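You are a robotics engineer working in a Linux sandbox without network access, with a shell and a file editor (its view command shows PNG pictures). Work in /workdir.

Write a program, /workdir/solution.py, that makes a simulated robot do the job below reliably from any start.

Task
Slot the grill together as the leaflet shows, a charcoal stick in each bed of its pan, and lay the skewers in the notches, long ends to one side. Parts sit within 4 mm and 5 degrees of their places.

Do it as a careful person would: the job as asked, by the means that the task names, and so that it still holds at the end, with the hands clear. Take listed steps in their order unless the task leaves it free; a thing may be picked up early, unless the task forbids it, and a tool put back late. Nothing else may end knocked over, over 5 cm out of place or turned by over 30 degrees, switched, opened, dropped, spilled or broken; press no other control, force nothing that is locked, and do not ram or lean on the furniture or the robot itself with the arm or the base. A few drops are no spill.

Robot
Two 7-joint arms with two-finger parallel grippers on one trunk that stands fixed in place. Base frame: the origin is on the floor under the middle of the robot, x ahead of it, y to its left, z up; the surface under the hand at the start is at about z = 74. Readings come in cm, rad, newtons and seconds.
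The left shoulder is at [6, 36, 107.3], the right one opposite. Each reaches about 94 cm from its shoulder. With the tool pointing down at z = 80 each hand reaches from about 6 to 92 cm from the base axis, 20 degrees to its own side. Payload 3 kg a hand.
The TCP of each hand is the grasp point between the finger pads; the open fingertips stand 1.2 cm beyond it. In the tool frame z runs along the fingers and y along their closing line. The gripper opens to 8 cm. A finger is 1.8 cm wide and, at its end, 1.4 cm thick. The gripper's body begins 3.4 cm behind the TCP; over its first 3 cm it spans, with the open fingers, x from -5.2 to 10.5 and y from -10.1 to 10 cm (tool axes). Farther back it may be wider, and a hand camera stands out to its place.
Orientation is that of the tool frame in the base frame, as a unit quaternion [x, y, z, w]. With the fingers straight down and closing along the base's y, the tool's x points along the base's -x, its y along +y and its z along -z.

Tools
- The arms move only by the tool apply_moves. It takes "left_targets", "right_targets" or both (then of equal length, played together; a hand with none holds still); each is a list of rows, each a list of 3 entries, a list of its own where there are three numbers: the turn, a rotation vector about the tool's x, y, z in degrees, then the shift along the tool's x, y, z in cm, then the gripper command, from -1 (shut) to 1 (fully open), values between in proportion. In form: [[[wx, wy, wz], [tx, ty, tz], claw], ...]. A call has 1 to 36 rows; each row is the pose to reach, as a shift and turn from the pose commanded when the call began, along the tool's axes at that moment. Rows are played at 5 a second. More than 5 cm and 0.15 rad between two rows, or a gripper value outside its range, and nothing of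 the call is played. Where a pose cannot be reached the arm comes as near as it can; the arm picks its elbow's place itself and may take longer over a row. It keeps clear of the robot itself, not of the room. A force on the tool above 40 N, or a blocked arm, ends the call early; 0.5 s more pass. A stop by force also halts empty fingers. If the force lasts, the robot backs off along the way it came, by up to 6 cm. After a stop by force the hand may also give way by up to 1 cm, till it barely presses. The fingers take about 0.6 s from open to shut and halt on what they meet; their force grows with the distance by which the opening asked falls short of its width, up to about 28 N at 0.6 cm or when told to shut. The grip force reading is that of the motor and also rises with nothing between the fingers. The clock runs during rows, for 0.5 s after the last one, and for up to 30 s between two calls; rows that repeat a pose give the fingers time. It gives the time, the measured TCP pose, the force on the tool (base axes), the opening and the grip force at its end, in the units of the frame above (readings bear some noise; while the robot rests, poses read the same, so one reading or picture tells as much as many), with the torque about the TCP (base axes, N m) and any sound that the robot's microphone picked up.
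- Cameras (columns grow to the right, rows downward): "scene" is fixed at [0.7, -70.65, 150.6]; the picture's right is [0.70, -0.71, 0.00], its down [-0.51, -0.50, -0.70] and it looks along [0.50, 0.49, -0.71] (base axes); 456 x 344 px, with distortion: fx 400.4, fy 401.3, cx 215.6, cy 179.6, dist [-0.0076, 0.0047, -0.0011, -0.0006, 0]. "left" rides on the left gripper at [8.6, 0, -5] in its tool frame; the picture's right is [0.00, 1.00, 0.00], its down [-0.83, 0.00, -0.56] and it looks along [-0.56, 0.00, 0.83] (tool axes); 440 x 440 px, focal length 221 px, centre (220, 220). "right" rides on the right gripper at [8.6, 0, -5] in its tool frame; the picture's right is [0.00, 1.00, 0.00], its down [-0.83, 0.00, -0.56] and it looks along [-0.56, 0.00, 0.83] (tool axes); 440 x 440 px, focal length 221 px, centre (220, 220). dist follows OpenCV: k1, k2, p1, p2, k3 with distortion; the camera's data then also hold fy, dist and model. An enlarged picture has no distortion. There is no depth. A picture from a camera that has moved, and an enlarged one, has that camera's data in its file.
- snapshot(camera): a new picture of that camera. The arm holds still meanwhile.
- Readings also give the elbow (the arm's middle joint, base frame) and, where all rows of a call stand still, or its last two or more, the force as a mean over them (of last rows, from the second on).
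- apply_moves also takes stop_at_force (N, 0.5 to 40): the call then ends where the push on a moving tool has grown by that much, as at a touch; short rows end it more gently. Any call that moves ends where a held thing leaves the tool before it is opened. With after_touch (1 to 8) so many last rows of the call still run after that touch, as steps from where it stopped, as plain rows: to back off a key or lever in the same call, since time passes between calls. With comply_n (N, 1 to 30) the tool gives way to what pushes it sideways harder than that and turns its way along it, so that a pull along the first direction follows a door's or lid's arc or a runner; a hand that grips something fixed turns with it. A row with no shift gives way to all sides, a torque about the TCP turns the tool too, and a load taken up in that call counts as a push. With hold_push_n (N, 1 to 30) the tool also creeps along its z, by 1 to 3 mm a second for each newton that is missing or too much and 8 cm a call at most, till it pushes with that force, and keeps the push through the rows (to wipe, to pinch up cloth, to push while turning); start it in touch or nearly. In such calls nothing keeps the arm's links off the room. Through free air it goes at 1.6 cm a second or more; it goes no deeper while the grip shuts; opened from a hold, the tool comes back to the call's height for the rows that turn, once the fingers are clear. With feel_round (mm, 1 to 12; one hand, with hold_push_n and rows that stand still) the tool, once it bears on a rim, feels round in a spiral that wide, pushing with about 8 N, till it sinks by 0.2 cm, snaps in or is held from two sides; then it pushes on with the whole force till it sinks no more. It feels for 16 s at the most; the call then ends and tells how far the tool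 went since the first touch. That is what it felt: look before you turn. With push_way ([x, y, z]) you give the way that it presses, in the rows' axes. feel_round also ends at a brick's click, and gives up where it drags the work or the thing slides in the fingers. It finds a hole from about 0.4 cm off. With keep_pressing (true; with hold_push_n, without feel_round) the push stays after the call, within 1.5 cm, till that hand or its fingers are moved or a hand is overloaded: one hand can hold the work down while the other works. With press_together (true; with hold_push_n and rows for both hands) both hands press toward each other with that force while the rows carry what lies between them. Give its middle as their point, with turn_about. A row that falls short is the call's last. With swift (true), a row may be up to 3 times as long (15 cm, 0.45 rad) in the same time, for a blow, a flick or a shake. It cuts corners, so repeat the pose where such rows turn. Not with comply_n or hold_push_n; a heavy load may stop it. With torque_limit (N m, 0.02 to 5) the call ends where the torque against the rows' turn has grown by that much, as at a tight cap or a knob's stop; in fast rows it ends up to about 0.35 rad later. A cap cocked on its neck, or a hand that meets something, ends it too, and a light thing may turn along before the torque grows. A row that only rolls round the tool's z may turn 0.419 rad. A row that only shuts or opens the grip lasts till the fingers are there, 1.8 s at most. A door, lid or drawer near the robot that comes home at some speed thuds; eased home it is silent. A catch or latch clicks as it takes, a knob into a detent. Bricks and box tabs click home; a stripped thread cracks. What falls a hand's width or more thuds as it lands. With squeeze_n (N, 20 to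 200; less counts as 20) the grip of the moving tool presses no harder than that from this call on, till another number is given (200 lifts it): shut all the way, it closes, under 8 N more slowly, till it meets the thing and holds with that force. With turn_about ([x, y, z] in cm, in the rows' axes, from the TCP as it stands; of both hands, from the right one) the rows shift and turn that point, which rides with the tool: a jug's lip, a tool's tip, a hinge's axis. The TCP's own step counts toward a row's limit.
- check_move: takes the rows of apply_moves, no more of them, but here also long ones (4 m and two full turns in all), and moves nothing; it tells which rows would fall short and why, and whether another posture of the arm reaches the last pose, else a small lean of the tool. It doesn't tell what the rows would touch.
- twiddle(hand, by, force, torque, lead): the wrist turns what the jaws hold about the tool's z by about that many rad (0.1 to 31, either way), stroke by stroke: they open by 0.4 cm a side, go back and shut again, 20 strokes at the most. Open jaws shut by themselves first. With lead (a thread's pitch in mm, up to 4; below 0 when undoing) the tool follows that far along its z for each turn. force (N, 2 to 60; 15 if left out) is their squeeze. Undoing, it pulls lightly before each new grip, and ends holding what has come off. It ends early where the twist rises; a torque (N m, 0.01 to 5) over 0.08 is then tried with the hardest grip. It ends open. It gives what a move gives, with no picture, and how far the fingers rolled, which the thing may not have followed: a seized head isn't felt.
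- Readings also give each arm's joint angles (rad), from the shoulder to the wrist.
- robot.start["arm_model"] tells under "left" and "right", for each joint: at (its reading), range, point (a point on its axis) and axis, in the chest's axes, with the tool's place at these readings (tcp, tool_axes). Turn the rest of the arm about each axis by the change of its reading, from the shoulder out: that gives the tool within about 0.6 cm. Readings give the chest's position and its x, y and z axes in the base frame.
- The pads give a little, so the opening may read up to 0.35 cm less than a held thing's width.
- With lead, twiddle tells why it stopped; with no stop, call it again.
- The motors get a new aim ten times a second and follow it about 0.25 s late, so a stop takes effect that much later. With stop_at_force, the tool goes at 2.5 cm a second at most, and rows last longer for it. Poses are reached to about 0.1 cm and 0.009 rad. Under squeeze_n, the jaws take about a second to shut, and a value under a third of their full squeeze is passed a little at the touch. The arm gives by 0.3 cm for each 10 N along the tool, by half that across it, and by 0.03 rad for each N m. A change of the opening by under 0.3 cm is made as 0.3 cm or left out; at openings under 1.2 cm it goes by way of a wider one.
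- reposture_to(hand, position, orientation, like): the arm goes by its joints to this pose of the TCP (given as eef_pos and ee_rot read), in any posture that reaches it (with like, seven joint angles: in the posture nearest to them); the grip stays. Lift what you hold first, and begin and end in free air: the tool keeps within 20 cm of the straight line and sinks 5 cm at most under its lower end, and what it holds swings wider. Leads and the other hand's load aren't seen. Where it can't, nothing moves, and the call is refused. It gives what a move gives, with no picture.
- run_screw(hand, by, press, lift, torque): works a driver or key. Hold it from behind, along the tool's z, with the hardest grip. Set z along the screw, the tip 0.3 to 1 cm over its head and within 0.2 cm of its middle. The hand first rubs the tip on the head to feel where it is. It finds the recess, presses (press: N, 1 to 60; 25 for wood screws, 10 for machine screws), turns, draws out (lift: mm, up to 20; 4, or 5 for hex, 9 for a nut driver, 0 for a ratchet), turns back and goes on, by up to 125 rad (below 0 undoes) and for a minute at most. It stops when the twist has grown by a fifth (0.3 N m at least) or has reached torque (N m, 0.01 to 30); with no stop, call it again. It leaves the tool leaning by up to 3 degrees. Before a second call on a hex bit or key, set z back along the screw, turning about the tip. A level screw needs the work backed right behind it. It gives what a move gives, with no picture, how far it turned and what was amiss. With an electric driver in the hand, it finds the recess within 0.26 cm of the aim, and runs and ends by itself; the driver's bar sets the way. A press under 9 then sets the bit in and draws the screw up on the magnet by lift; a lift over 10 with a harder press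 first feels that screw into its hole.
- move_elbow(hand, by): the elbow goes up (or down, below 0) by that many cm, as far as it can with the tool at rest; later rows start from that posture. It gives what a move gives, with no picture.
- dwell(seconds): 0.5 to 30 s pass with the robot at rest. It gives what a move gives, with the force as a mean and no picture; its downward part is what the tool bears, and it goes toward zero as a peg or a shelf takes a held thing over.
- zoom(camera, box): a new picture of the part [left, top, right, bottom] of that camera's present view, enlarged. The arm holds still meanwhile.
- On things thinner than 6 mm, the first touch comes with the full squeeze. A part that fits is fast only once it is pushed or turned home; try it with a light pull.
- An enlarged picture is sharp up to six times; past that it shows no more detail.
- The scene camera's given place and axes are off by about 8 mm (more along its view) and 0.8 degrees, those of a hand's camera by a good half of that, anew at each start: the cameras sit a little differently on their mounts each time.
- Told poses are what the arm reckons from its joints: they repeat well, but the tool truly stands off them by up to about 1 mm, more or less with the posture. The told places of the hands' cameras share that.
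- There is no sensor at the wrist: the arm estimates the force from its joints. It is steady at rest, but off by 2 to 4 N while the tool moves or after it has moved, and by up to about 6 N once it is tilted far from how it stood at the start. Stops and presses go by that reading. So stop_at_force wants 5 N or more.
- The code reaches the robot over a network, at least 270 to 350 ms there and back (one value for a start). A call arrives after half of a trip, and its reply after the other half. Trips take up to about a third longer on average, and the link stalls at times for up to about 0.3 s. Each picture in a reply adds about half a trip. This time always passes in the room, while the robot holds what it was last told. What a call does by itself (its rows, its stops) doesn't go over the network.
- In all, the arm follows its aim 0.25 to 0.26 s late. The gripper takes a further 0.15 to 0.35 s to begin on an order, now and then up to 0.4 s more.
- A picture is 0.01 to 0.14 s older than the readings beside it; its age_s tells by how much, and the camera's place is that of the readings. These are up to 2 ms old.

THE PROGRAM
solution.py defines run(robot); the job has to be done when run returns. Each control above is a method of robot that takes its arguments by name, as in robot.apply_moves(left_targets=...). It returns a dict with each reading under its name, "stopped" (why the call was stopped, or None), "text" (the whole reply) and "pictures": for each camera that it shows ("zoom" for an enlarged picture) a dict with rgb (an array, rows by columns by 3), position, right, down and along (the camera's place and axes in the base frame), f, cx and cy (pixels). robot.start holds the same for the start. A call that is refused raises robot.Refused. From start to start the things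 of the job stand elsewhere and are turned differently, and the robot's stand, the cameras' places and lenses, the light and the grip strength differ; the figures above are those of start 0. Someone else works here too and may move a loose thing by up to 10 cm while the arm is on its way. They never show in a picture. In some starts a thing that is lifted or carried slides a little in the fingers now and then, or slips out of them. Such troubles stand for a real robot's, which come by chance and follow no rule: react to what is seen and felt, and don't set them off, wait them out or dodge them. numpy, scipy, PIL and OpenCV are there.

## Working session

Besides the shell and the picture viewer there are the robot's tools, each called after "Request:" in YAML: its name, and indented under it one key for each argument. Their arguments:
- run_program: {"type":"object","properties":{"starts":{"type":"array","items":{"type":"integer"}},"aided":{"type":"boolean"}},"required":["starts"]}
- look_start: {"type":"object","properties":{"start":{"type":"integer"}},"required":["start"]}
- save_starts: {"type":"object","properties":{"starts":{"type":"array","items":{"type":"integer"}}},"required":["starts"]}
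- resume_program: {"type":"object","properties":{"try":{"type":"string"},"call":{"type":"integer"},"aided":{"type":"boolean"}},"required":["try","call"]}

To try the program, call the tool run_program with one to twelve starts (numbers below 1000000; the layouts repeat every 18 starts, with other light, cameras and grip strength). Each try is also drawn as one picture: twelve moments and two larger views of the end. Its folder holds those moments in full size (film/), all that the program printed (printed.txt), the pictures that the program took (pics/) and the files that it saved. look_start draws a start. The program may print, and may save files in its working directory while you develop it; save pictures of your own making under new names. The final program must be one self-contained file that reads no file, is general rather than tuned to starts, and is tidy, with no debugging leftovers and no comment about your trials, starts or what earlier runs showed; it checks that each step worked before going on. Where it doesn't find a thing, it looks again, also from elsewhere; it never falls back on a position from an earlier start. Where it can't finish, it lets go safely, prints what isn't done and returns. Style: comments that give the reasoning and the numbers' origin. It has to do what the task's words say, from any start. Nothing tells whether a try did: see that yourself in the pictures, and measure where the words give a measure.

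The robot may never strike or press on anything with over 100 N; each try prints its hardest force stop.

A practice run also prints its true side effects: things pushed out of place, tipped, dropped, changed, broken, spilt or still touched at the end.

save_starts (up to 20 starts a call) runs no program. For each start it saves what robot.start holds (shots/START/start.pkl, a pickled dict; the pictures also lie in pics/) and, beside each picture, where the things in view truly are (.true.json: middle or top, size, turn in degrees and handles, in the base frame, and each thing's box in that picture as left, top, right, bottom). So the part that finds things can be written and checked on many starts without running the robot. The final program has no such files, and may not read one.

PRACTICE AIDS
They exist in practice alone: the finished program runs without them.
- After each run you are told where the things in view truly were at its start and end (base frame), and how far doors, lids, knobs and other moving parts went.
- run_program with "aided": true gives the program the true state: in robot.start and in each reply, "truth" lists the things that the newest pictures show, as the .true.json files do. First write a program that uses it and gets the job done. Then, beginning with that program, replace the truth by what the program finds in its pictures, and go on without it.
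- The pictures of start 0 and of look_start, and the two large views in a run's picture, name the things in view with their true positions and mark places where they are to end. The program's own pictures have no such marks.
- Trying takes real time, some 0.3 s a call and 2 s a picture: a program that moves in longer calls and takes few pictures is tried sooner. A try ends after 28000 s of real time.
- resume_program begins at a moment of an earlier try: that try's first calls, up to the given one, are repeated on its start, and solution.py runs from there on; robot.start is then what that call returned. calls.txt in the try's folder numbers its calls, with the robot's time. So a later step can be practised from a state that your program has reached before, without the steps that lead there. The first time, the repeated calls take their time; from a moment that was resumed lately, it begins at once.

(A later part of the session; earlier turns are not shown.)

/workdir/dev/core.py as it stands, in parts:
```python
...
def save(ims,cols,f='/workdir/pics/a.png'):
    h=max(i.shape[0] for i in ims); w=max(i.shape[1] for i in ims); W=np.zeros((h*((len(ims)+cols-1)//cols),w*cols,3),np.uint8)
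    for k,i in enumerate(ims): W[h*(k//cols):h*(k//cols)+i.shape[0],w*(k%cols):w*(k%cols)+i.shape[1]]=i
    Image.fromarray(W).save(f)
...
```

View /workdir/dev/end040.png

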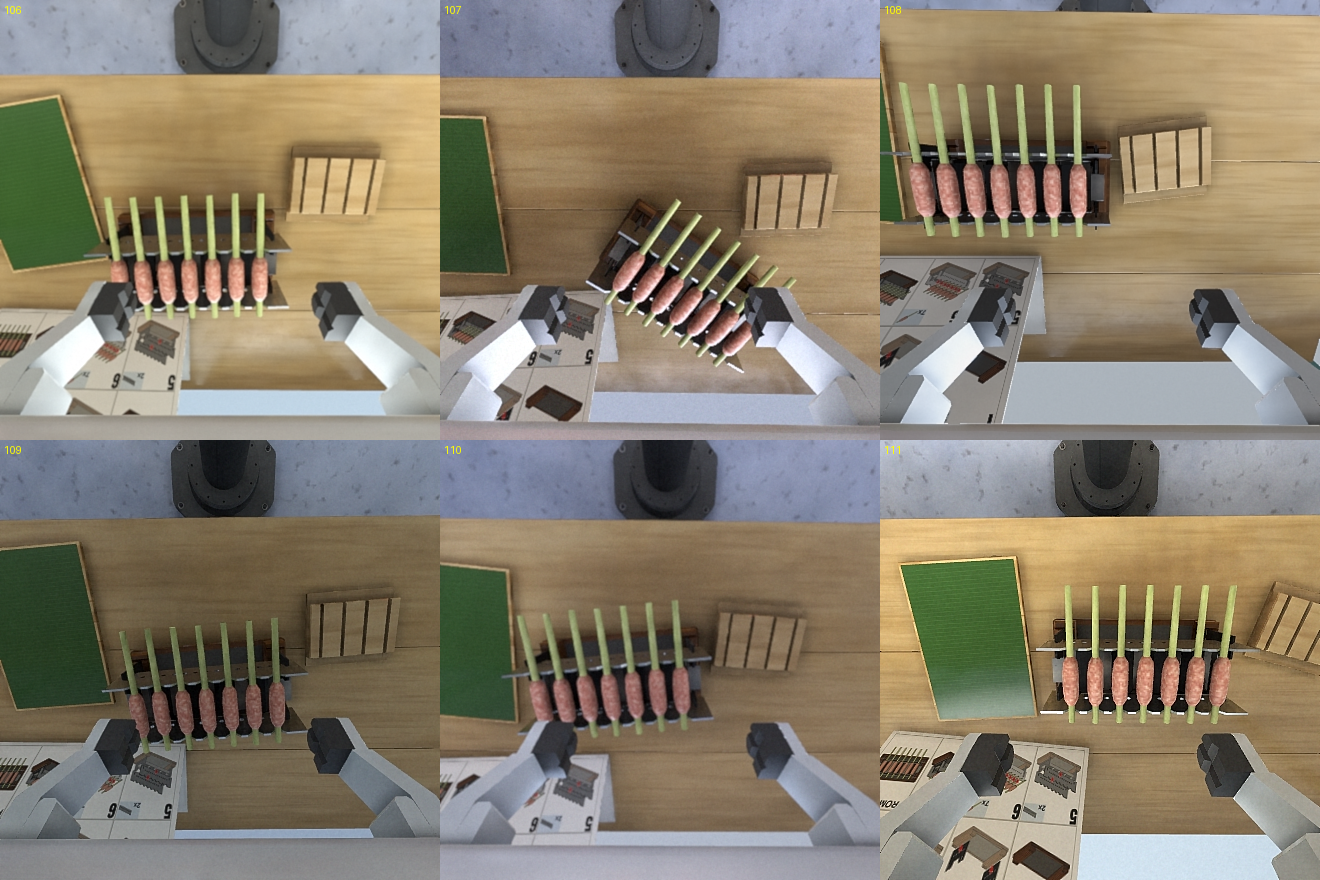

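Request:
run_program:
  starts: [112,113,114,115,116,117]

```text
start 112: the program ran to its end; ended at 1352 s after 528 calls; force stops 0; side effects: none; picture: runs/041_start112/film.png
truly, at the start (base frame, cm): grill base middle [54.9, -3.5, 76.0], turned -83.0 degrees; grill end plate middle [48.1, 21.1, 79.8], turned -96.0 degrees; notched side plate middle [48.9, 29.1, 78.6], turned -6.0 degrees; grill end plate middle [47.6, 17.1, 79.8], turned -96.0 degrees; notched side plate middle [48.5, 25.1, 78.6], turned -6.0 degrees; charcoal pan middle [39.4, -5.8, 75.2], turned -90.0 degrees; charcoal stick middle [60.4, 36.6, 75.5], turned -90.0 degrees; charcoal stick middle [38.3, 42.1, 75.5], turned -173.0 degrees; charcoal stick middle [49.8, 44.1, 75.5], turned 149.0 degrees; charcoal stick middle [70.2, 2.4, 75.5], turned -130.0 degrees; pork skewer middle [30.7, -25.2, 75.1], turned 178.0 degrees; pork skewer middle [41.0, -39.6, 76.1], turned -174.0 degrees; pork skewer middle [45.7, -39.6, 76.1], turned 2.0 degrees; pork skewer middle [50.0, -39.4, 76.1], turned 2.0 degrees; pork skewer middle [50.0, -23.9, 75.1], turned 83.0 degrees; pork skewer middle [58.6, -39.1, 76.1], turned 2.0 degrees
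truly, at the end (base frame, cm): grill base middle [54.9, -3.5, 76.0], turned -83.0 degrees; grill end plate middle [53.4, 8.9, 80.6], turned -83.0 degrees; notched side plate middle [50.4, -4.0, 84.4], turned -83.0 degrees; grill end plate middle [56.4, -15.9, 80.6], turned -83.0 degrees; notched side plate middle [59.4, -2.9, 84.4], turned -83.0 degrees; charcoal pan middle [54.8, -3.5, 81.7], turned -83.0 degrees; charcoal stick middle [53.8, 4.9, 82.4], turned -84.0 degrees; charcoal stick middle [54.6, -0.7, 82.4], turned 97.0 degrees; charcoal stick middle [55.2, -6.2, 82.4], turned 97.0 degrees; charcoal stick middle [55.9, -11.8, 82.4], turned -83.0 degrees; pork skewer middle [52.3, -7.2, 87.6], turned -83.0 degrees; pork skewer middle [52.7, -10.6, 87.6], turned -83.0 degrees; pork skewer middle [52.9, -14.0, 87.6], turned -83.0 degrees; pork skewer middle [50.8, 2.9, 87.6], turned -83.0 degrees; pork skewer middle [50.5, 6.3, 87.6], turned -83.0 degrees; pork skewer middle [51.4, -0.5, 87.6], turned -83.0 degrees
Trouble: the right arm has no free way.
Trouble: the skewer slipped out of the fingers.
Trouble: the skewer slipped out of the fingers.
Trouble: the fingers missed the skewer.
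The grill is built and laid.

start 113: the program ran to its end; ended at 1027 s after 399 calls; force stops 0; side effects: none; picture: runs/041_start113/film.png
truly, at the start (base frame, cm): grill base middle [69.7, -2.2, 76.0], turned 95.0 degrees; grill end plate middle [58.1, 26.4, 79.8], turned -94.0 degrees; notched side plate middle [58.7, 34.3, 78.6], turned -4.0 degrees; grill end plate middle [57.8, 22.4, 79.8], turned -94.0 degrees; notched side plate middle [58.4, 30.4, 78.6], turned -4.0 degrees; charcoal pan middle [47.2, -3.3, 75.2], turned -91.0 degrees; charcoal stick middle [78.9, 30.5, 75.5], turned -127.0 degrees; charcoal stick middle [49.7, 15.9, 75.5], turned 91.0 degrees; charcoal stick middle [67.2, 47.5, 75.5], turned 158.0 degrees; charcoal stick middle [52.5, 50.8, 75.5], turned -153.0 degrees; pork skewer middle [42.0, -30.4, 75.2], turned 75.0 degrees; pork skewer middle [50.2, -32.5, 76.1], turned -5.0 degrees; pork skewer middle [54.5, -27.5, 76.1], turned -2.0 degrees; pork skewer middle [58.8, -33.2, 76.1], turned -5.0 degrees; pork skewer middle [63.1, -33.5, 76.1], turned -5.0 degrees; pork skewer middle [67.3, -33.9, 76.1], turned -5.0 degrees
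truly, at the end (base frame, cm): grill base middle [69.7, -2.2, 76.0], turned 95.0 degrees; grill end plate middle [68.6, 10.3, 80.6], turned -85.0 degrees; notched side plate middle [65.2, -2.6, 84.4], turned -85.0 degrees; grill end plate middle [70.7, -14.6, 80.6], turned -85.0 degrees; notched side plate middle [74.2, -1.8, 84.4], turned -85.0 degrees; charcoal pan middle [69.7, -2.2, 81.7], turned -86.0 degrees; charcoal stick middle [69.1, 6.2, 82.4], turned -86.0 degrees; charcoal stick middle [69.5, 0.6, 82.4], turned 94.0 degrees; charcoal stick middle [70.3, -10.5, 82.4], turned 95.0 degrees; charcoal stick middle [69.9, -5.0, 82.4], turned 94.0 degrees; pork skewer middle [67.4, -12.6, 87.6], turned 90.0 degrees; pork skewer middle [66.9, -5.8, 87.6], turned -85.0 degrees; pork skewer middle [67.3, -9.2, 87.6], turned -85.0 degrees; pork skewer middle [66.6, -2.5, 87.6], turned -85.0 degrees; pork skewer middle [66.3, 0.9, 87.6], turned -85.0 degrees; pork skewer middle [66.0, 4.3, 87.6], turned -85.0 degrees
The grill is built and laid.

start 114: the program ran to its end; ended at 1088 s after 454 calls; force stops 0; side effects: none; picture: runs/041_start114/film.png
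truly, at the start (base frame, cm): grill base middle [75.1, -11.7, 76.0], turned -179.0 degrees; grill end plate middle [61.7, 10.2, 79.8], turned -92.0 degrees; notched side plate middle [62.0, 18.2, 78.6], turned -2.0 degrees; grill end plate middle [61.6, 6.2, 79.8], turned -92.0 degrees; notched side plate middle [61.9, 14.2, 78.6], turned -2.0 degrees; charcoal pan middle [48.9, -13.7, 75.2], turned -94.0 degrees; charcoal stick middle [44.4, 9.4, 75.5], turned 90.0 degrees; charcoal stick middle [61.2, 31.5, 75.5], turned -24.0 degrees; charcoal stick middle [83.2, 4.5, 75.5], turned -137.0 degrees; charcoal stick middle [89.2, 25.3, 75.5], turned -2.0 degrees; pork skewer middle [48.1, -52.2, 76.1], turned 13.0 degrees; pork skewer middle [52.3, -51.3, 76.1], turned 13.0 degrees; pork skewer middle [56.5, -50.3, 76.1], turned 13.0 degrees; pork skewer middle [60.7, -49.4, 76.1], turned 13.0 degrees; pork skewer middle [69.8, -29.7, 75.1], turned 67.0 degrees; pork skewer middle [69.1, -47.5, 76.1], turned 13.0 degrees
truly, at the end (base frame, cm): grill base middle [70.7, -14.5, 76.0], turned -179.0 degrees; grill end plate middle [83.2, -14.4, 80.6], turned -179.0 degrees; notched side plate middle [70.6, -10.0, 84.4], turned 1.0 degrees; grill end plate middle [58.2, -14.7, 80.6], turned -179.0 degrees; notched side plate middle [70.8, -19.1, 84.4], turned 1.0 degrees; charcoal pan middle [70.6, -14.6, 81.7], turned -179.0 degrees; charcoal stick middle [79.0, -14.5, 82.4], turned 1.0 degrees; charcoal stick middle [62.2, -14.7, 82.4], turned 1.0 degrees; charcoal stick middle [67.8, -14.7, 82.4], turned -179.0 degrees; charcoal stick middle [73.5, -14.6, 82.4], turned 0.0 degrees; pork skewer middle [70.7, -17.7, 87.6], turned 1.0 degrees; pork skewer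 middle [60.5, -17.7, 87.6], turned 1.0 degrees; pork skewer middle [63.9, -17.8, 87.6], turned 1.0 degrees; pork skewer middle [67.3, -17.8, 87.6], turned 1.0 degrees; pork skewer middle [80.9, -17.6, 87.6], turned 1.0 degrees; pork skewer middle [74.1, -17.5, 87.6], turned 1.0 degrees
Trouble: the left arm has no free way.
The grill is built and laid.

start 115: the program ran to its end; ended at 1048 s after 403 calls; force stops 0; side effects: none; picture: runs/041_start115/film.png
truly, at the start (base frame, cm): grill base middle [65.5, 2.3, 76.0], turned -87.0 degrees; grill end plate middle [58.9, 29.8, 79.8], turned -95.0 degrees; notched side plate middle [59.6, 37.8, 78.6], turned -5.0 degrees; grill end plate middle [58.6, 25.8, 79.8], turned -95.0 degrees; notched side plate middle [59.3, 33.8, 78.6], turned -5.0 degrees; charcoal pan middle [47.6, 3.1, 75.2], turned 75.0 degrees; charcoal stick middle [45.7, 49.6, 75.5], turned 39.0 degrees; charcoal stick middle [43.2, 22.7, 75.5], turned 173.0 degrees; charcoal stick middle [62.4, 52.5, 75.5], turned 53.0 degrees; charcoal stick middle [81.5, 12.2, 75.5], turned 66.0 degrees; pork skewer middle [49.2, -31.8, 76.1], turned 4.0 degrees; pork skewer middle [53.5, -31.6, 76.1], turned 4.0 degrees; pork skewer middle [57.8, -31.3, 76.1], turned 4.0 degrees; pork skewer middle [62.0, -31.0, 76.1], turned 4.0 degrees; pork skewer middle [66.3, -30.7, 76.1], turned 4.0 degrees; pork skewer middle [70.6, -30.4, 76.1], turned 4.0 degrees
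truly, at the end (base frame, cm): grill base middle [65.5, 2.3, 76.0], turned -87.0 degrees; grill end plate middle [64.8, 14.8, 80.6], turned -87.0 degrees; notched side plate middle [61.1, 2.1, 84.4], turned -87.0 degrees; grill end plate middle [66.2, -10.2, 80.6], turned -87.0 degrees; notched side plate middle [70.0, 2.5, 84.4], turned -87.0 degrees; charcoal pan middle [65.5, 2.3, 81.7], turned 93.0 degrees; charcoal stick middle [65.4, 5.2, 82.4], turned -87.0 degrees; charcoal stick middle [66.0, -6.0, 82.4], turned 93.0 degrees; charcoal stick middle [65.7, -0.5, 82.4], turned 93.0 degrees; charcoal stick middle [65.1, 10.7, 82.4], turned 93.0 degrees; pork skewer middle [62.2, 5.5, 87.6], turned -87.0 degrees; pork skewer middle [62.0, 8.9, 87.6], turned -87.0 degrees; pork skewer middle [62.7, -4.7, 87.6], turned -87.0 degrees; pork skewer middle [62.4, -1.3, 87.6], turned -87.0 degrees; pork skewer middle [62.3, 2.1, 87.6], turned -87.0 degrees; pork skewer middle [61.8, 12.3, 87.6], turned -87.0 degrees
Trouble: the charcoal stick is not where it should be.
The grill is built and laid.

start 116: the program ran to its end; ended at 1074 s after 427 calls; force stops 0; side effects: none; picture: runs/041_start116/film.png
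truly, at the start (base frame, cm): grill base middle [67.0, -7.7, 76.0], turned -169.0 degrees; grill end plate middle [51.4, 11.8, 79.8], turned -89.0 degrees; notched side plate middle [51.3, 19.8, 78.6], turned 1.0 degrees; grill end plate middle [51.5, 7.8, 79.8], turned -89.0 degrees; notched side plate middle [51.4, 15.8, 78.6], turned 1.0 degrees; charcoal pan middle [33.0, -13.6, 75.2], turned -88.0 degrees; charcoal stick middle [42.7, 31.6, 75.5], turned -85.0 degrees; charcoal stick middle [42.9, -5.8, 75.5], turned -40.0 degrees; charcoal stick middle [80.3, 17.5, 75.5], turned 38.0 degrees; charcoal stick middle [67.1, 9.4, 75.5], turned 177.0 degrees; pork skewer middle [38.7, -50.5, 76.1], turned 9.0 degrees; pork skewer middle [43.0, -49.8, 76.1], turned 9.0 degrees; pork skewer middle [47.2, -49.1, 76.1], turned 9.0 degrees; pork skewer middle [53.4, -47.3, 76.1], turned 5.0 degrees; pork skewer middle [42.5, -23.8, 75.1], turned 178.0 degrees; pork skewer middle [60.0, -47.1, 76.1], turned 9.0 degrees
truly, at the end (base frame, cm): grill base middle [67.0, -7.7, 76.0], turned -169.0 degrees; grill end plate middle [79.2, -5.2, 80.6], turned -169.0 degrees; notched side plate middle [66.1, -3.3, 84.4], turned 11.0 degrees; grill end plate middle [54.7, -10.1, 80.6], turned -169.0 degrees; notched side plate middle [67.8, -12.1, 84.4], turned 11.0 degrees; charcoal pan middle [66.9, -7.8, 81.7], turned 11.0 degrees; charcoal stick middle [64.2, -8.3, 82.4], turned -169.0 degrees; charcoal stick middle [58.7, -9.3, 82.4], turned 11.0 degrees; charcoal stick middle [69.7, -7.2, 82.4], turned 11.0 degrees; charcoal stick middle [75.1, -6.0, 82.4], turned -168.0 degrees; pork skewer middle [67.5, -10.7, 87.6], turned 11.0 degrees; pork skewer middle [74.2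, -9.5, 87.6], turned 11.0 degrees; pork skewer middle [70.9, -10.1, 87.6], turned 11.0 degrees; pork skewer middle [77.6, -8.8, 87.6], turned 11.0 degrees; pork skewer middle [57.5, -12.7, 87.6], turned 11.0 degrees; pork skewer middle [64.2, -11.5, 87.6], turned 11.0 degrees
Trouble: the skewer is not where it should be.
The grill is built and laid.

start 117: the program ran to its end; ended at 1094 s after 420 calls; force stops 1, the hardest at 40 N; side effects: none; picture: runs/041_start117/film.png
truly, at the start (base frame, cm): grill base middle [75.5, 5.0, 76.0], turned -90.0 degrees; grill end plate middle [63.8, 28.7, 79.8], turned -97.0 degrees; notched side plate middle [64.8, 36.6, 78.6], turned -7.0 degrees; grill end plate middle [63.4, 24.7, 79.8], turned -97.0 degrees; notched side plate middle [64.3, 32.7, 78.6], turned -7.0 degrees; charcoal pan middle [56.8, 4.4, 75.2], turned -70.0 degrees; charcoal stick middle [64.8, 44.7, 75.5], turned -134.0 degrees; charcoal stick middle [85.4, 26.7, 75.5], turned 38.0 degrees; charcoal stick middle [68.5, 55.9, 75.5], turned -87.0 degrees; charcoal stick middle [86.4, 43.7, 75.5], turned -148.0 degrees; pork skewer middle [54.3, -26.8, 76.1], turned 170.0 degrees; pork skewer middle [60.6, -25.8, 76.1], turned -11.0 degrees; pork skewer middle [64.8, -26.6, 76.1], turned -11.0 degrees; pork skewer middle [69.0, -27.4, 76.1], turned -11.0 degrees; pork skewer middle [73.2, -28.3, 76.1], turned -11.0 degrees; pork skewer middle [77.7, -26.3, 76.1], turned -12.0 degrees
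truly, at the end (base frame, cm): grill base middle [73.9, 5.1, 76.0], turned -90.0 degrees; grill end plate middle [73.8, 17.6, 80.6], turned -90.0 degrees; notched side plate middle [69.3, 5.1, 84.4], turned -90.0 degrees; grill end plate middle [73.8, -7.4, 80.6], turned -90.0 degrees; notched side plate middle [78.3, 5.1, 84.4], turned -90.0 degrees; charcoal pan middle [73.8, 5.0, 81.7], turned -90.0 degrees; charcoal stick middle [74.0, 7.8, 82.4], turned -90.0 degrees; charcoal stick middle [73.8, 13.4, 82.4], turned 90.0 degrees; charcoal stick middle [73.8, -3.3, 82.4], turned -90.0 degrees; charcoal stick middle [73.9, 2.3, 82.4], turned -90.0 degrees; pork skewer middle [70.6, 15.3, 87.6], turned -90.0 degrees; pork skewer middle [70.8, 1.7, 87.6], turned -90.0 degrees; pork skewer middle [70.7, 5.1, 87.6], turned -90.0 degrees; pork skewer middle [70.7, 8.5, 87.6], turned -90.0 degrees; pork skewer middle [70.8, -1.7, 87.6], turned -90.0 degrees; pork skewer middle [70.8, -5.1, 87.6], turned -90.0 degrees
Trouble: the fingers missed the skewer.
The grill is built and laid.
```

```bash
cd /workdir; python - <<'E'
from PIL import Image, ImageDraw
import glob
W=Image.new('RGB',(440*3,440*2))
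for i,s in enumerate(range(112,118)):
    f=sorted(glob.glob(f'runs/041_start{s}/pics/*.png'))[-2]
    im=Image.open(f).convert('RGB'); ImageDraw.Draw(im).text((4,4),str(s),fill=(255,255,0))
    W.paste(im,(440*(i%3),440*(i//3)))
W.save('dev/end041.png')
E
head -5 runs/041_start117/calls.txt | cut -c1-250; grep -n -i -E "force|stop" runs/041_start117/calls.txt | cut -c1-260 | head -20
```

```text
1 5.3 s apply_moves
2 7.2 s apply_moves
3 9.1 s apply_moves
4 9.5 s zoom
5 11.7 s apply_moves
```

View /workdir/dev/end041.png

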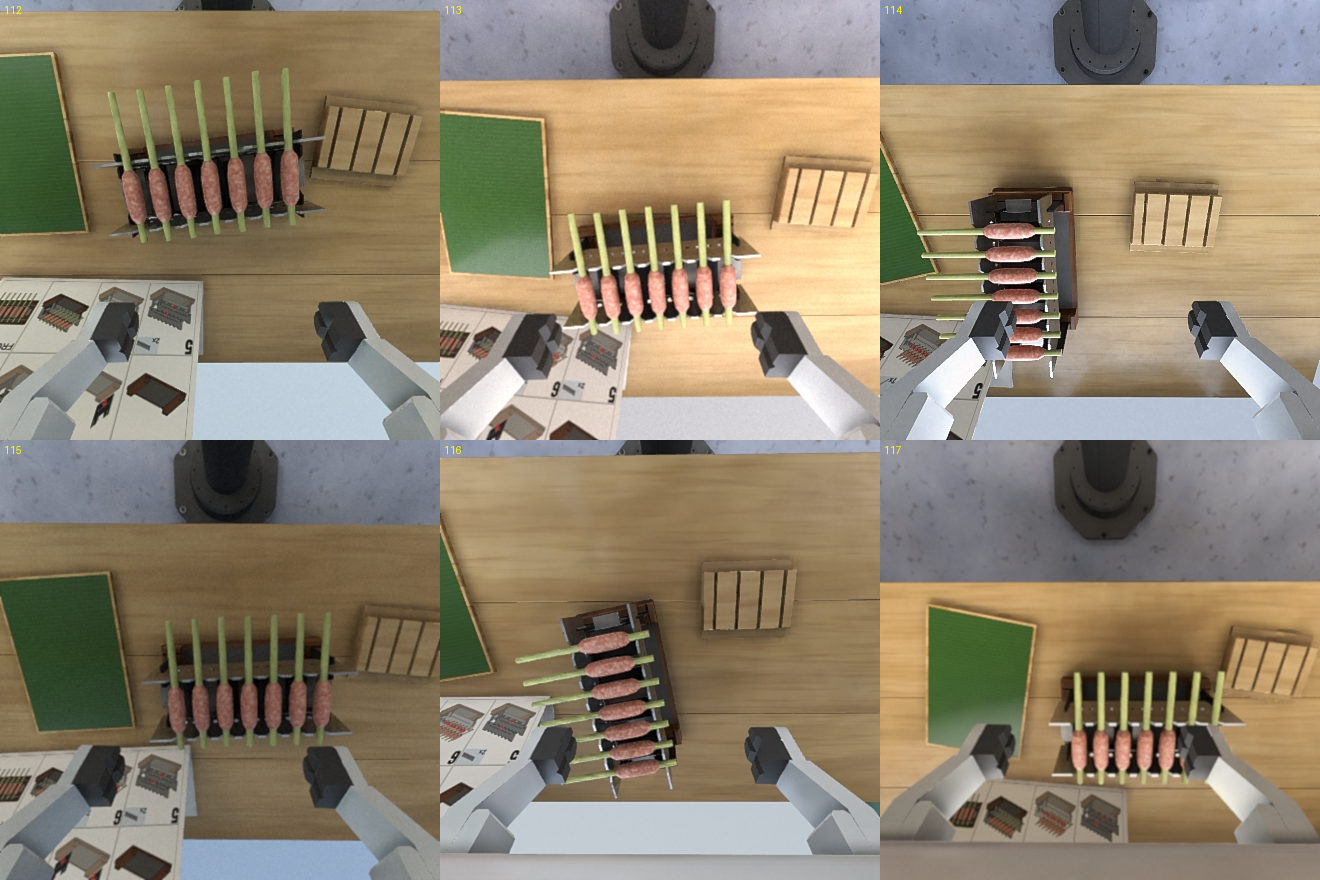

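```bash
cd /workdir; cat > dev/chk_end.py <<'E'
import numpy as np
# base (x,y,turn); end plates; side plates; pan; sticks; skewers
R={
106:((69.2,-6.7,-88),[(68.9,5.8),(69.6,-19.2)],[(64.7,-6.8),(73.7,-6.5)],[(69.3,-6.7)],[(69.4,-9.4),(69.6,-15.1),(69.1,1.7),(69.2,-3.9)],[(66.3,-17),(66.4,-13.6),(66.3,-10.2),(65.8,0),(66.1,-3.4),(65.8,3.4)]),
107:((73.3,2.0,-124),[(80.2,12.4),(66.3,-8.4)],[(69.5,4.5),(76.9,-.5)],[(73.1,2.1)],[(71.5,-.2),(68.5,-4.9),(74.8,4.5),(77.9,9.1)],[(76.2,12.3),(74.3,9.5),(70.6,3.8),(72.5,6.6),(65,-4.7),(66.8,-1.9)]),
108:((55.5,-15,-90),[(55.5,-2.5),(55.5,-27.5)],[(51,-15),(60,-15)],[(55.5,-15.1)],[(55.6,-6.7),(55.5,-23.6),(55.6,-12.3),(55.6,-17.8)],[(52.5,-21.8),(52.5,-4.8),(52.5,-8.2),(52.5,-25.2),(52.6,-15),(52.5,-18.4)]),
109:((67.6,-4,-85),[(66.6,8.4),(68.7,-16.5)],[(63.2,-4.4),(72.1,-3.6)],[(67.6,-4)],[(67.8,-6.8),(66.8,4.3),(67.4,-1.3),(68.3,-12.4)],[(64.3,-.9),(64.9,-7.6),(65,-11),(65.3,-14.4),(64.6,-4.3),(64.1,2.5)]),
110:((65.2,-9,-84),[(64,3.4),(66.4,-21.5)],[(60.7,-9.5),(69.7,-8.6)],[(65.2,-9)],[(65.5,-11.8),(65,-6.2),(66.1,-17.4),(64.4,-.8)],[(61.1,.8),(63.2,-19.5),(61.8,-6),(61.4,-2.6),(62.4,-12.8),(62.2,-9.4)]),
111:((62.7,3.8,-90.6),[(62.8,16.3),(62.5,-8.8)],[(58.2,3.8),(67.2,3.7)],[(62.7,3.8)],[(62.7,1.1),(62.8,12.2),(62.8,6.6),(62.6,-4.6)],[(59.5,-6.4),(59.6,10.6),(59.5,3.8),(59.6,7.2),(59.6,14),(59.5,.4)]),
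112:((54.9,-3.5,-83),[(53.4,8.9),(56.4,-15.9)],[(50.4,-4),(59.4,-2.9)],[(54.8,-3.5)],[(53.8,4.9),(54.6,-.7),(55.2,-6.2),(55.9,-11.8)],[(52.3,-7.2),(52.7,-10.6),(52.9,-14),(50.8,2.9),(50.5,6.3),(51.4,-.5)]),
113:((69.7,-2.2,95),[(68.6,10.3),(70.7,-14.6)],[(65.2,-2.6),(74.2,-1.8)],[(69.7,-2.2)],[(69.1,6.2),(69.5,.6),(70.3,-10.5),(69.9,-5)],[(67.4,-12.6),(66.9,-5.8),(67.3,-9.2),(66.6,-2.5),(66.3,.9),(66,4.3)]),
114:((70.7,-14.5,-179),[(83.2,-14.4),(58.2,-14.7)],[(70.6,-10),(70.8,-19.1)],[(70.6,-14.6)],[(79,-14.5),(62.2,-14.7),(67.8,-14.7),(73.5,-14.6)],[(70.7,-17.7),(60.5,-17.7),(63.9,-17.8),(67.3,-17.8),(80.9,-17.6),(74.1,-17.5)]),
115:((65.5,2.3,-87),[(64.8,14.8),(66.2,-10.2)],[(61.1,2.1),(70,2.5)],[(65.5,2.3)],[(65.4,5.2),(66,-6),(65.7,-.5),(65.1,10.7)],[(62.2,5.5),(62,8.9),(62.7,-4.7),(62.4,-1.3),(62.3,2.1),(61.8,12.3)]),
116:((67,-7.7,-169),[(79.2,-5.2),(54.7,-10.1)],[(66.1,-3.3),(67.8,-12.1)],[(66.9,-7.8)],[(64.2,-8.3),(58.7,-9.3),(69.7,-7.2),(75.1,-6)],[(67.5,-10.7),(74.2,-9.5),(70.9,-10.1),(77.6,-8.8),(57.5,-12.7),(64.2,-11.5)]),
117:((73.9,5.1,-90),[(73.8,17.6),(73.8,-7.4)],[(69.3,5.1),(78.3,5.1)],[(73.8,5)],[(74,7.8),(73.8,13.4),(73.8,-3.3),(73.9,2.3)],[(70.6,15.3),(70.8,1.7),(70.7,5.1),(70.7,8.5),(70.8,-1.7),(70.8,-5.1)]),
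}
T=[[(12.5,0),(-12.5,0)],[(0,4.5),(0,-4.5)],[(0,0)],[(a,0) for a in(-8.4,-2.8,2.8,8.4)],[(3.4*k,s*3.15) for k in range(-3,4) for s in(1,-1)]]
for s,(b,*G) in R.items():
    a=np.radians(b[2]); M=np.array([[np.cos(a),np.sin(a)],[-np.sin(a),np.cos(a)]])
    print(s,[round(max(np.linalg.norm(np.array(t)-M@(np.array(p)-b[:2]),axis=1).min() for p in g),2).item() for g,t in zip(G,T)])
E
python dev/chk_end.py; wc -l runs/041_start117/calls.txt; awk '{print $4}' runs/041_start117/calls.txt | sort | uniq -c; awk 'NF>4' runs/041_start117/calls.txt | head
```

```text
106 [0.14, 0.06, 0.1, 0.19, 0.17]
107 [0.1, 0.13, 0.22, 0.26, 0.22]
108 [0.0, 0.0, 0.1, 0.2, 0.25]
109 [0.1, 0.08, 0.0, 0.1, 0.23]
110 [0.13, 0.07, 0.0, 0.17, 0.15]
111 [0.12, 0.05, 0.0, 0.1, 0.07]
112 [0.02, 0.06, 0.1, 0.1, 0.15]
113 [0.1, 0.02, 0.0, 0.15, 0.15]
114 [0.12, 0.1, 0.14, 0.18, 0.14]
115 [0.05, 0.1, 0.0, 0.11, 0.14]
116 [0.13, 0.06, 0.14, 0.18, 0.14]
117 [0.1, 0.1, 0.14, 0.14, 0.15]
420 runs/041_start117/calls.txt
    310 apply_moves
      2 reposture_to
     83 snapshot
     25 zoom
```

View /workdir/runs/041_start117/film.png

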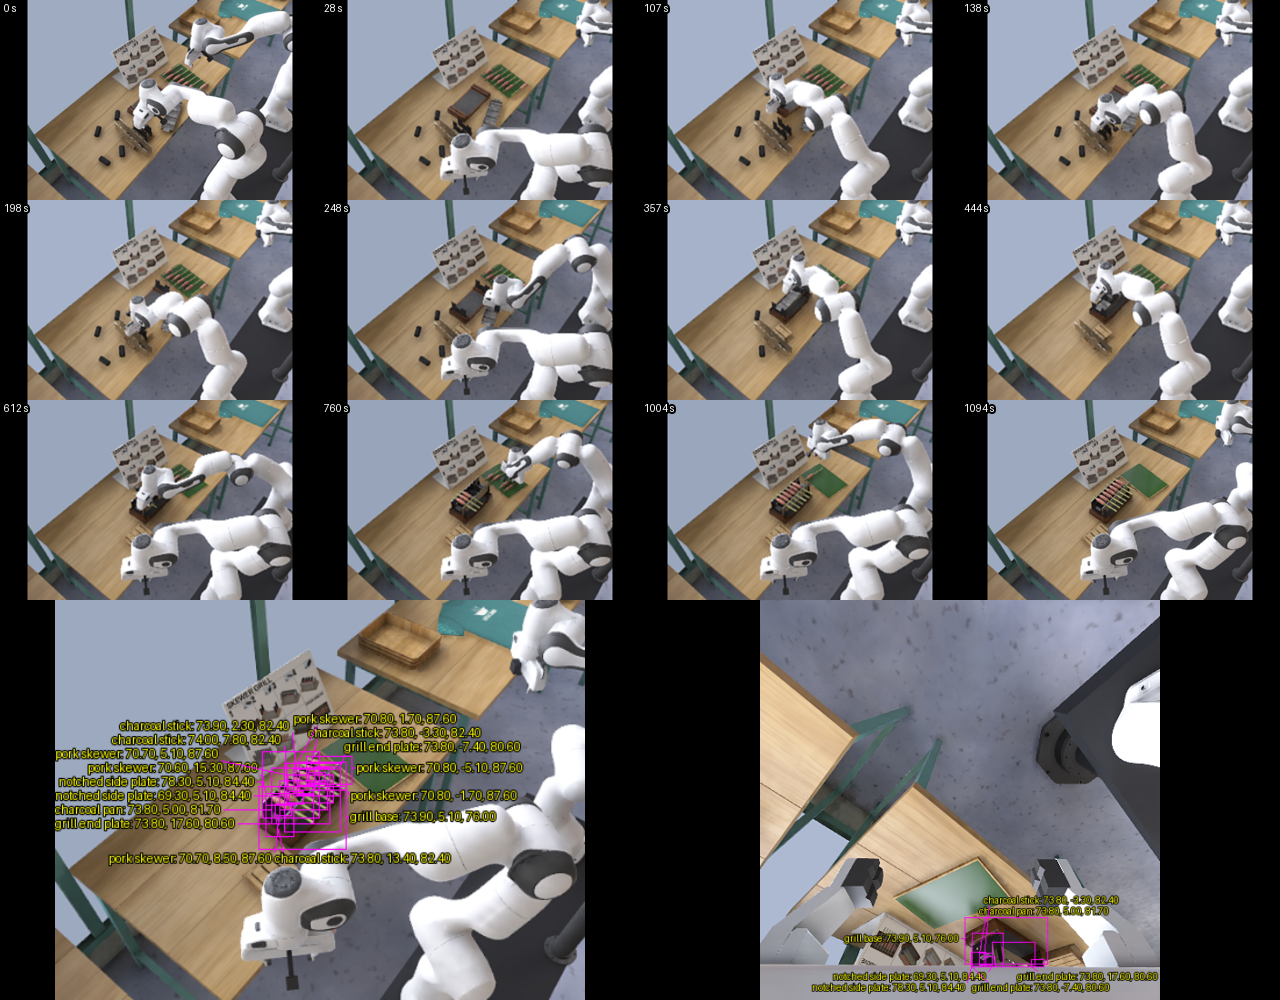

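```bash
cd /workdir; cat dev/build.sh; cat dev/lg.sh; sed -n 1,80p dev/wrap.py; dev/build.sh dev; wc -l solution.py
```

```text
#!/bin/sh
# build.sh [dev]
cd /workdir; cat src/[a-z]_*.py > solution.py
[ "$1" = dev ] && cat dev/wrap.py >> solution.py
python -m py_compile solution.py && wc -l solution.py
#!/bin/sh
# lg.sh run from to [all]
f=/workdir/runs/$1/log.txt
awk -v a=$2 -v b=$3 '{n=substr($1,2)+0} n>=a && n<=b' $f | if [ "$4" = all ]; then cat; else grep -v search | awk '!/ play / || /gentle/'; fi | sed -E 's/ +/ /g; s/\[ /[/g; s/ \]/]/g; s/charcoal //; s/ t[0-9]+ / /; s/ elb \[[^]]*\]//; s/-0\. /0 /g; s/ gentle//' | cut -c1-150


# ================================================================ development wrapper
import pickle, time, traceback
np.set_printoptions(precision=2, suppress=True, linewidth=200)
_LOG = []
_STATE = {"t": 0, "n": 0, "truth": None, "file": None}
def _log(*a):
    line = " ".join(str(x) for x in a)
    _LOG.append(line)
    if _STATE["file"]: print("#%d t%.0f" % (_STATE["n"], _STATE["t"]), line, file=_STATE["file"], flush=True)
def _p(pose): return "%s y%.1f" % (pose[:3, 3], heading(pose[:3, 0]))
_NAMES = {"base": "grill base", "end plate": "grill end plate", "side plate": "notched side plate", "pan": "charcoal pan", "charcoal stick": "charcoal stick", "skewer": "pork skewer"}
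_MID = {"base": (0, 0, 2), "end plate": (0, 0, 5), "side plate": (0, 0, 3.8), "pan": (0, 0, 1.2), "charcoal stick": (0, 0, 0), "skewer": (3.15, 0, 0)}
def _err(name, pose):
    T = _STATE["truth"]
    if not T or name not in _NAMES: return ""
    mid = carry(pose, np.array([_MID[name]], float))[0]
    c = [np.array(t.get("middle", t.get("centre", t.get("position", [0, 0, 0]))), float) for t in T if t.get("name") == _NAMES[name]]
    return "err %s" % (mid - min(c, key=lambda x: norm(x - mid))) if c else ""
class _Rec:
    def __init__(s, robot):
        s.r, s.calls, s.start, s.Refused = robot, [], robot.start, robot.Refused
    def __getattr__(s, name):
        def call(**kw):
            r = getattr(s.r, name)(**kw)
            s.calls.append((name, kw, {k: v for k, v in r.items() if k != "pictures" and (k != "truth" or name != "apply_moves")}))
            _STATE["n"] += 1; _STATE["t"] = r.get("time", _STATE["t"])
            if r.get("truth") and r.get("pictures"): _STATE["truth"] = r["truth"]
            if "left_eef_pos" in r: _STATE["last"] = r
            extra = [l for l in r["text"].split("\n") if not l.startswith(("left_", "right_", "chest", "time", "left joints", "right joints", "truth", "stops so far"))]
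            if name == "apply_moves" and (r["stopped"] or extra): _log("   REPLY", r["stopped"], [e[:200] for e in extra if e != r["stopped"]])
            return r
        return call
def _wrap(cls, name, after):
    f = getattr(cls, name)
    def g(s, *a, **k):
        t = time.process_time(); r = f(s, *a, **k); after(s, r, time.process_time() - t, *a, **k); return r
    setattr(cls, name, g)
def _after_play(s, r, dt, poses, **k):
    L = _STATE["last"]; m = s.read(L); d = step_between(poses[-1], m)
    _log("  play", s.side[0], len(poses), _p(poses[-1]), "off %.2f %.1f" % (norm(d[:3]), norm(d[3:])), "op", s.opening, "F", L[s.side + "_contact_force"],
         "elb", (np.array(L[s.side + "_elbow"]) - s.joints(m)[1]).round(0), "gentle" if "stop_at_force" in k else "")
_wrap(Arm, "play", _after_play)
_wrap(World, "fit", lambda s, r, dt, shape, pose, spread, views, others: _log(" fit", shape.name, len(views), _p(r[0]), "step", step_between(pose, r[0]), "sup %.2f" % r[1], _err(shape.name, r[0])))
_FITS, _VIEWS = [], {}
def _keep(s, r, dt, shape, pose, spread, views, others):
    for v in views:
        if not hasattr(v, "kept"): v.kept = dict(rgb=v.rgb.astype(np.uint8), f=v.focal, centre=v.centre, hand=v.hand, wood=v.wood)
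    _FITS.append(dict(n=_STATE["n"], name=shape.name, guess=pose, spread=spread, views=[dict(v.kept, camera=v.camera.copy()) for v in views], others=others, pose=r[0], support=r[1], truth=_STATE["truth"],
        things=[(t.shape.name, t.pose) for t in s.things]))
_wrap(World, "fit", _keep)
_wrap(World, "search", lambda s, r, dt, shape, rests, *a, **k: _log("SEARCH%d" % (len(rests) // 200) if len(rests) > 9 else "search", shape.name, "none" if r[1] is None else "%s up %s merit %.2f %s" % (_p(r[1]), r[1][:3, 2], r[0], _err(shape.name, r[1])), "%.1fs" % dt))
_wrap(Arm, "reposture", lambda s, r, dt: _log("REPOSTURE", s.side, s.angles, _p(s.pose)))
_wrap(Arm, "calibrate", lambda s, r, dt: _log("mount", s.side, step_between(CAMERA_MOUNT, s.mount)))
_wrap(Job, "next_plan", lambda s, r, dt: _log("PLAN", r and "%s %s cost %.1f from %s to %s grip %s" % (r.arm.side, r.thing.shape.name, r.cost, _p(r.thing.pose), _p(r.target), step_between(DOWN, r.grip.pick)), "%.1fs" % dt))
def _tinit(s, *a):
    Exception.__init__(s, *a); _log("TROUBLE", *a); print("#%d" % _STATE["n"], end=" ")
Trouble.__init__ = _tinit
_run = run
def run(robot):
    _STATE["file"] = open("log.txt", "w"); rec = _Rec(robot); t = time.process_time()
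    try:
        _run(rec)
    except Exception:
        _log(traceback.format_exc()); print(traceback.format_exc()[-600:])
    finally:
        pickle.dump((robot.start, rec.calls), open("rec.pkl", "wb")); pickle.dump(_FITS, open("fits.pkl", "wb"))
        print("calls", len(rec.calls), "time %.0f cpu %.0f" % (_STATE["t"], time.process_time() - t))
2138 solution.py
2138 solution.py
```

Request:
run_program:
  starts: [117,101]
  aided: true

```text
start 117: the program ran to its end; ended at 1010 s after 386 calls; force stops 0; side effects: none; picture: runs/042_start117/film.png
truly, at the start (base frame, cm): grill base middle [75.5, 5.0, 76.0], turned -90.0 degrees; grill end plate middle [63.8, 28.7, 79.8], turned -97.0 degrees; notched side plate middle [64.8, 36.6, 78.6], turned -7.0 degrees; grill end plate middle [63.4, 24.7, 79.8], turned -97.0 degrees; notched side plate middle [64.3, 32.7, 78.6], turned -7.0 degrees; charcoal pan middle [56.8, 4.4, 75.2], turned -70.0 degrees; charcoal stick middle [64.8, 44.7, 75.5], turned -134.0 degrees; charcoal stick middle [85.4, 26.7, 75.5], turned 38.0 degrees; charcoal stick middle [68.5, 55.9, 75.5], turned -87.0 degrees; charcoal stick middle [86.4, 43.7, 75.5], turned -148.0 degrees; pork skewer middle [54.3, -26.8, 76.1], turned 170.0 degrees; pork skewer middle [60.6, -25.8, 76.1], turned -11.0 degrees; pork skewer middle [64.8, -26.6, 76.1], turned -11.0 degrees; pork skewer middle [69.0, -27.4, 76.1], turned -11.0 degrees; pork skewer middle [73.2, -28.3, 76.1], turned -11.0 degrees; pork skewer middle [77.7, -26.3, 76.1], turned -12.0 degrees
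truly, at the end (base frame, cm): grill base middle [73.8, 4.9, 76.0], turned -90.0 degrees; grill end plate middle [73.8, 17.4, 80.6], turned -90.0 degrees; notched side plate middle [69.3, 4.9, 84.4], turned -90.0 degrees; grill end plate middle [73.8, -7.6, 80.6], turned -90.0 degrees; notched side plate middle [78.3, 4.9, 84.4], turned -90.0 degrees; charcoal pan middle [73.7, 5.0, 81.7], turned -90.0 degrees; charcoal stick middle [73.9, 7.8, 82.4], turned -89.0 degrees; charcoal stick middle [73.8, 13.4, 82.4], turned 90.0 degrees; charcoal stick middle [73.8, -3.4, 82.4], turned -90.0 degrees; charcoal stick middle [73.7, 2.2, 82.4], turned 90.0 degrees; pork skewer middle [70.6, 15.1, 87.6], turned -90.0 degrees; pork skewer middle [70.7, -5.3, 87.6], turned -90.0 degrees; pork skewer middle [70.6, -1.9, 87.6], turned -90.0 degrees; pork skewer middle [70.8, 1.5, 87.6], turned -90.0 degrees; pork skewer middle [70.7, 8.3, 87.6], turned -90.0 degrees; pork skewer middle [70.7, 4.9, 87.6], turned -90.0 degrees
The grill is built and laid.
calls 386 time 1009 cpu 80

start 101: the program ran to its end; ended at 2042 s after 743 calls; force stops 1, the hardest at 40 N; side effects: none; picture: runs/042_start101/film.png
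truly, at the start (base frame, cm): grill base middle [58.1, -1.1, 76.0], turned -85.0 degrees; grill end plate middle [55.0, 22.7, 79.8], turned -89.0 degrees; notched side plate middle [54.9, 30.7, 78.6], turned 1.0 degrees; grill end plate middle [55.1, 18.7, 79.8], turned -89.0 degrees; notched side plate middle [54.9, 26.7, 78.6], turned 1.0 degrees; charcoal pan middle [40.0, 0.6, 75.2], turned 80.0 degrees; charcoal stick middle [42.8, 38.3, 75.5], turned 110.0 degrees; charcoal stick middle [66.2, 44.2, 75.5], turned -118.0 degrees; charcoal stick middle [33.8, 41.1, 75.5], turned 134.0 degrees; charcoal stick middle [53.1, 38.5, 75.5], turned 99.0 degrees; pork skewer middle [41.4, -30.9, 76.1], turned -2.0 degrees; pork skewer middle [45.7, -31.0, 76.1], turned -2.0 degrees; pork skewer middle [50.0, -31.2, 76.1], turned -2.0 degrees; pork skewer middle [54.3, -31.3, 76.1], turned -2.0 degrees; pork skewer middle [58.6, -31.5, 76.1], turned -2.0 degrees; pork skewer middle [62.9, -31.6, 76.1], turned -2.0 degrees
truly, at the end (base frame, cm): grill base middle [58.1, -1.1, 76.0], turned -85.0 degrees; grill end plate middle [56.9, 11.4, 80.6], turned -85.0 degrees; notched side plate middle [54.9, 30.7, 78.6], turned 1.0 degrees; grill end plate middle [59.3, -13.5, 80.6], turned -85.0 degrees; notched side plate middle [54.9, 26.7, 78.6], turned 1.0 degrees; charcoal pan middle [58.1, -1.3, 81.7], turned 95.0 degrees; charcoal stick middle [42.8, 38.3, 75.5], turned 110.0 degrees; charcoal stick middle [59.2, -9.7, 82.4], turned -85.0 degrees; charcoal stick middle [62.9, 41.9, 75.5], turned 31.0 degrees; charcoal stick middle [53.1, 38.5, 75.5], turned 99.0 degrees; pork skewer middle [31.3, -24.7, 75.1], turned -1.0 degrees; pork skewer middle [41.4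, -30.9, 76.1], turned -2.0 degrees; pork skewer middle [45.7, -31.0, 76.1], turned -2.0 degrees; pork skewer middle [50.0, -31.2, 76.1], turned -2.0 degrees; pork skewer middle [54.3, -31.3, 76.1], turned -2.0 degrees; pork skewer middle [58.6, -31.5, 76.1], turned -2.0 degrees
#36 Trouble: the end plate slipped out of the fingers.
#112 Trouble: the fingers missed the pan.
#158 Trouble: the charcoal stick is not where it should be.
#182 Trouble: the charcoal stick is not where it should be.
#247 Trouble: the charcoal stick is not where it should be.
#292 Trouble: the charcoal stick does not go home.
#343 Trouble: the charcoal stick is not where it should be.
#386 Trouble: the charcoal stick does not go home.
#437 Trouble: the charcoal stick is not where it should be.
#480 Trouble: the charcoal stick does not go home.
#528 Trouble: the charcoal stick is not where it should be.
#552 Trouble: the charcoal stick is not where it should be.
#617 Trouble: the charcoal stick does not go home.
#670 Trouble: the charcoal stick is not where it should be.
#733 Trouble: the charcoal stick does not go home.
Not done: 3 x charcoal stick, 2 x side plate, 7 x skewer.
calls 743 time 2042 cpu 336
```

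```bash
cd /workdir; dev/build.sh; cmp solution.py dev/final_039.py && echo restored; grep -n -E "REPLY|TROUBLE" runs/042_start117/log.txt | grep -v "by that much\|touch" | cut -c1-260 | head -30
```

```text
2069 solution.py
restored
73:#36 t111    REPLY stopped in row 18 (left hand): the force on the tool changed by as much as was asked; the commanded pose now lies on the row's line, as far along as the tool got []
```

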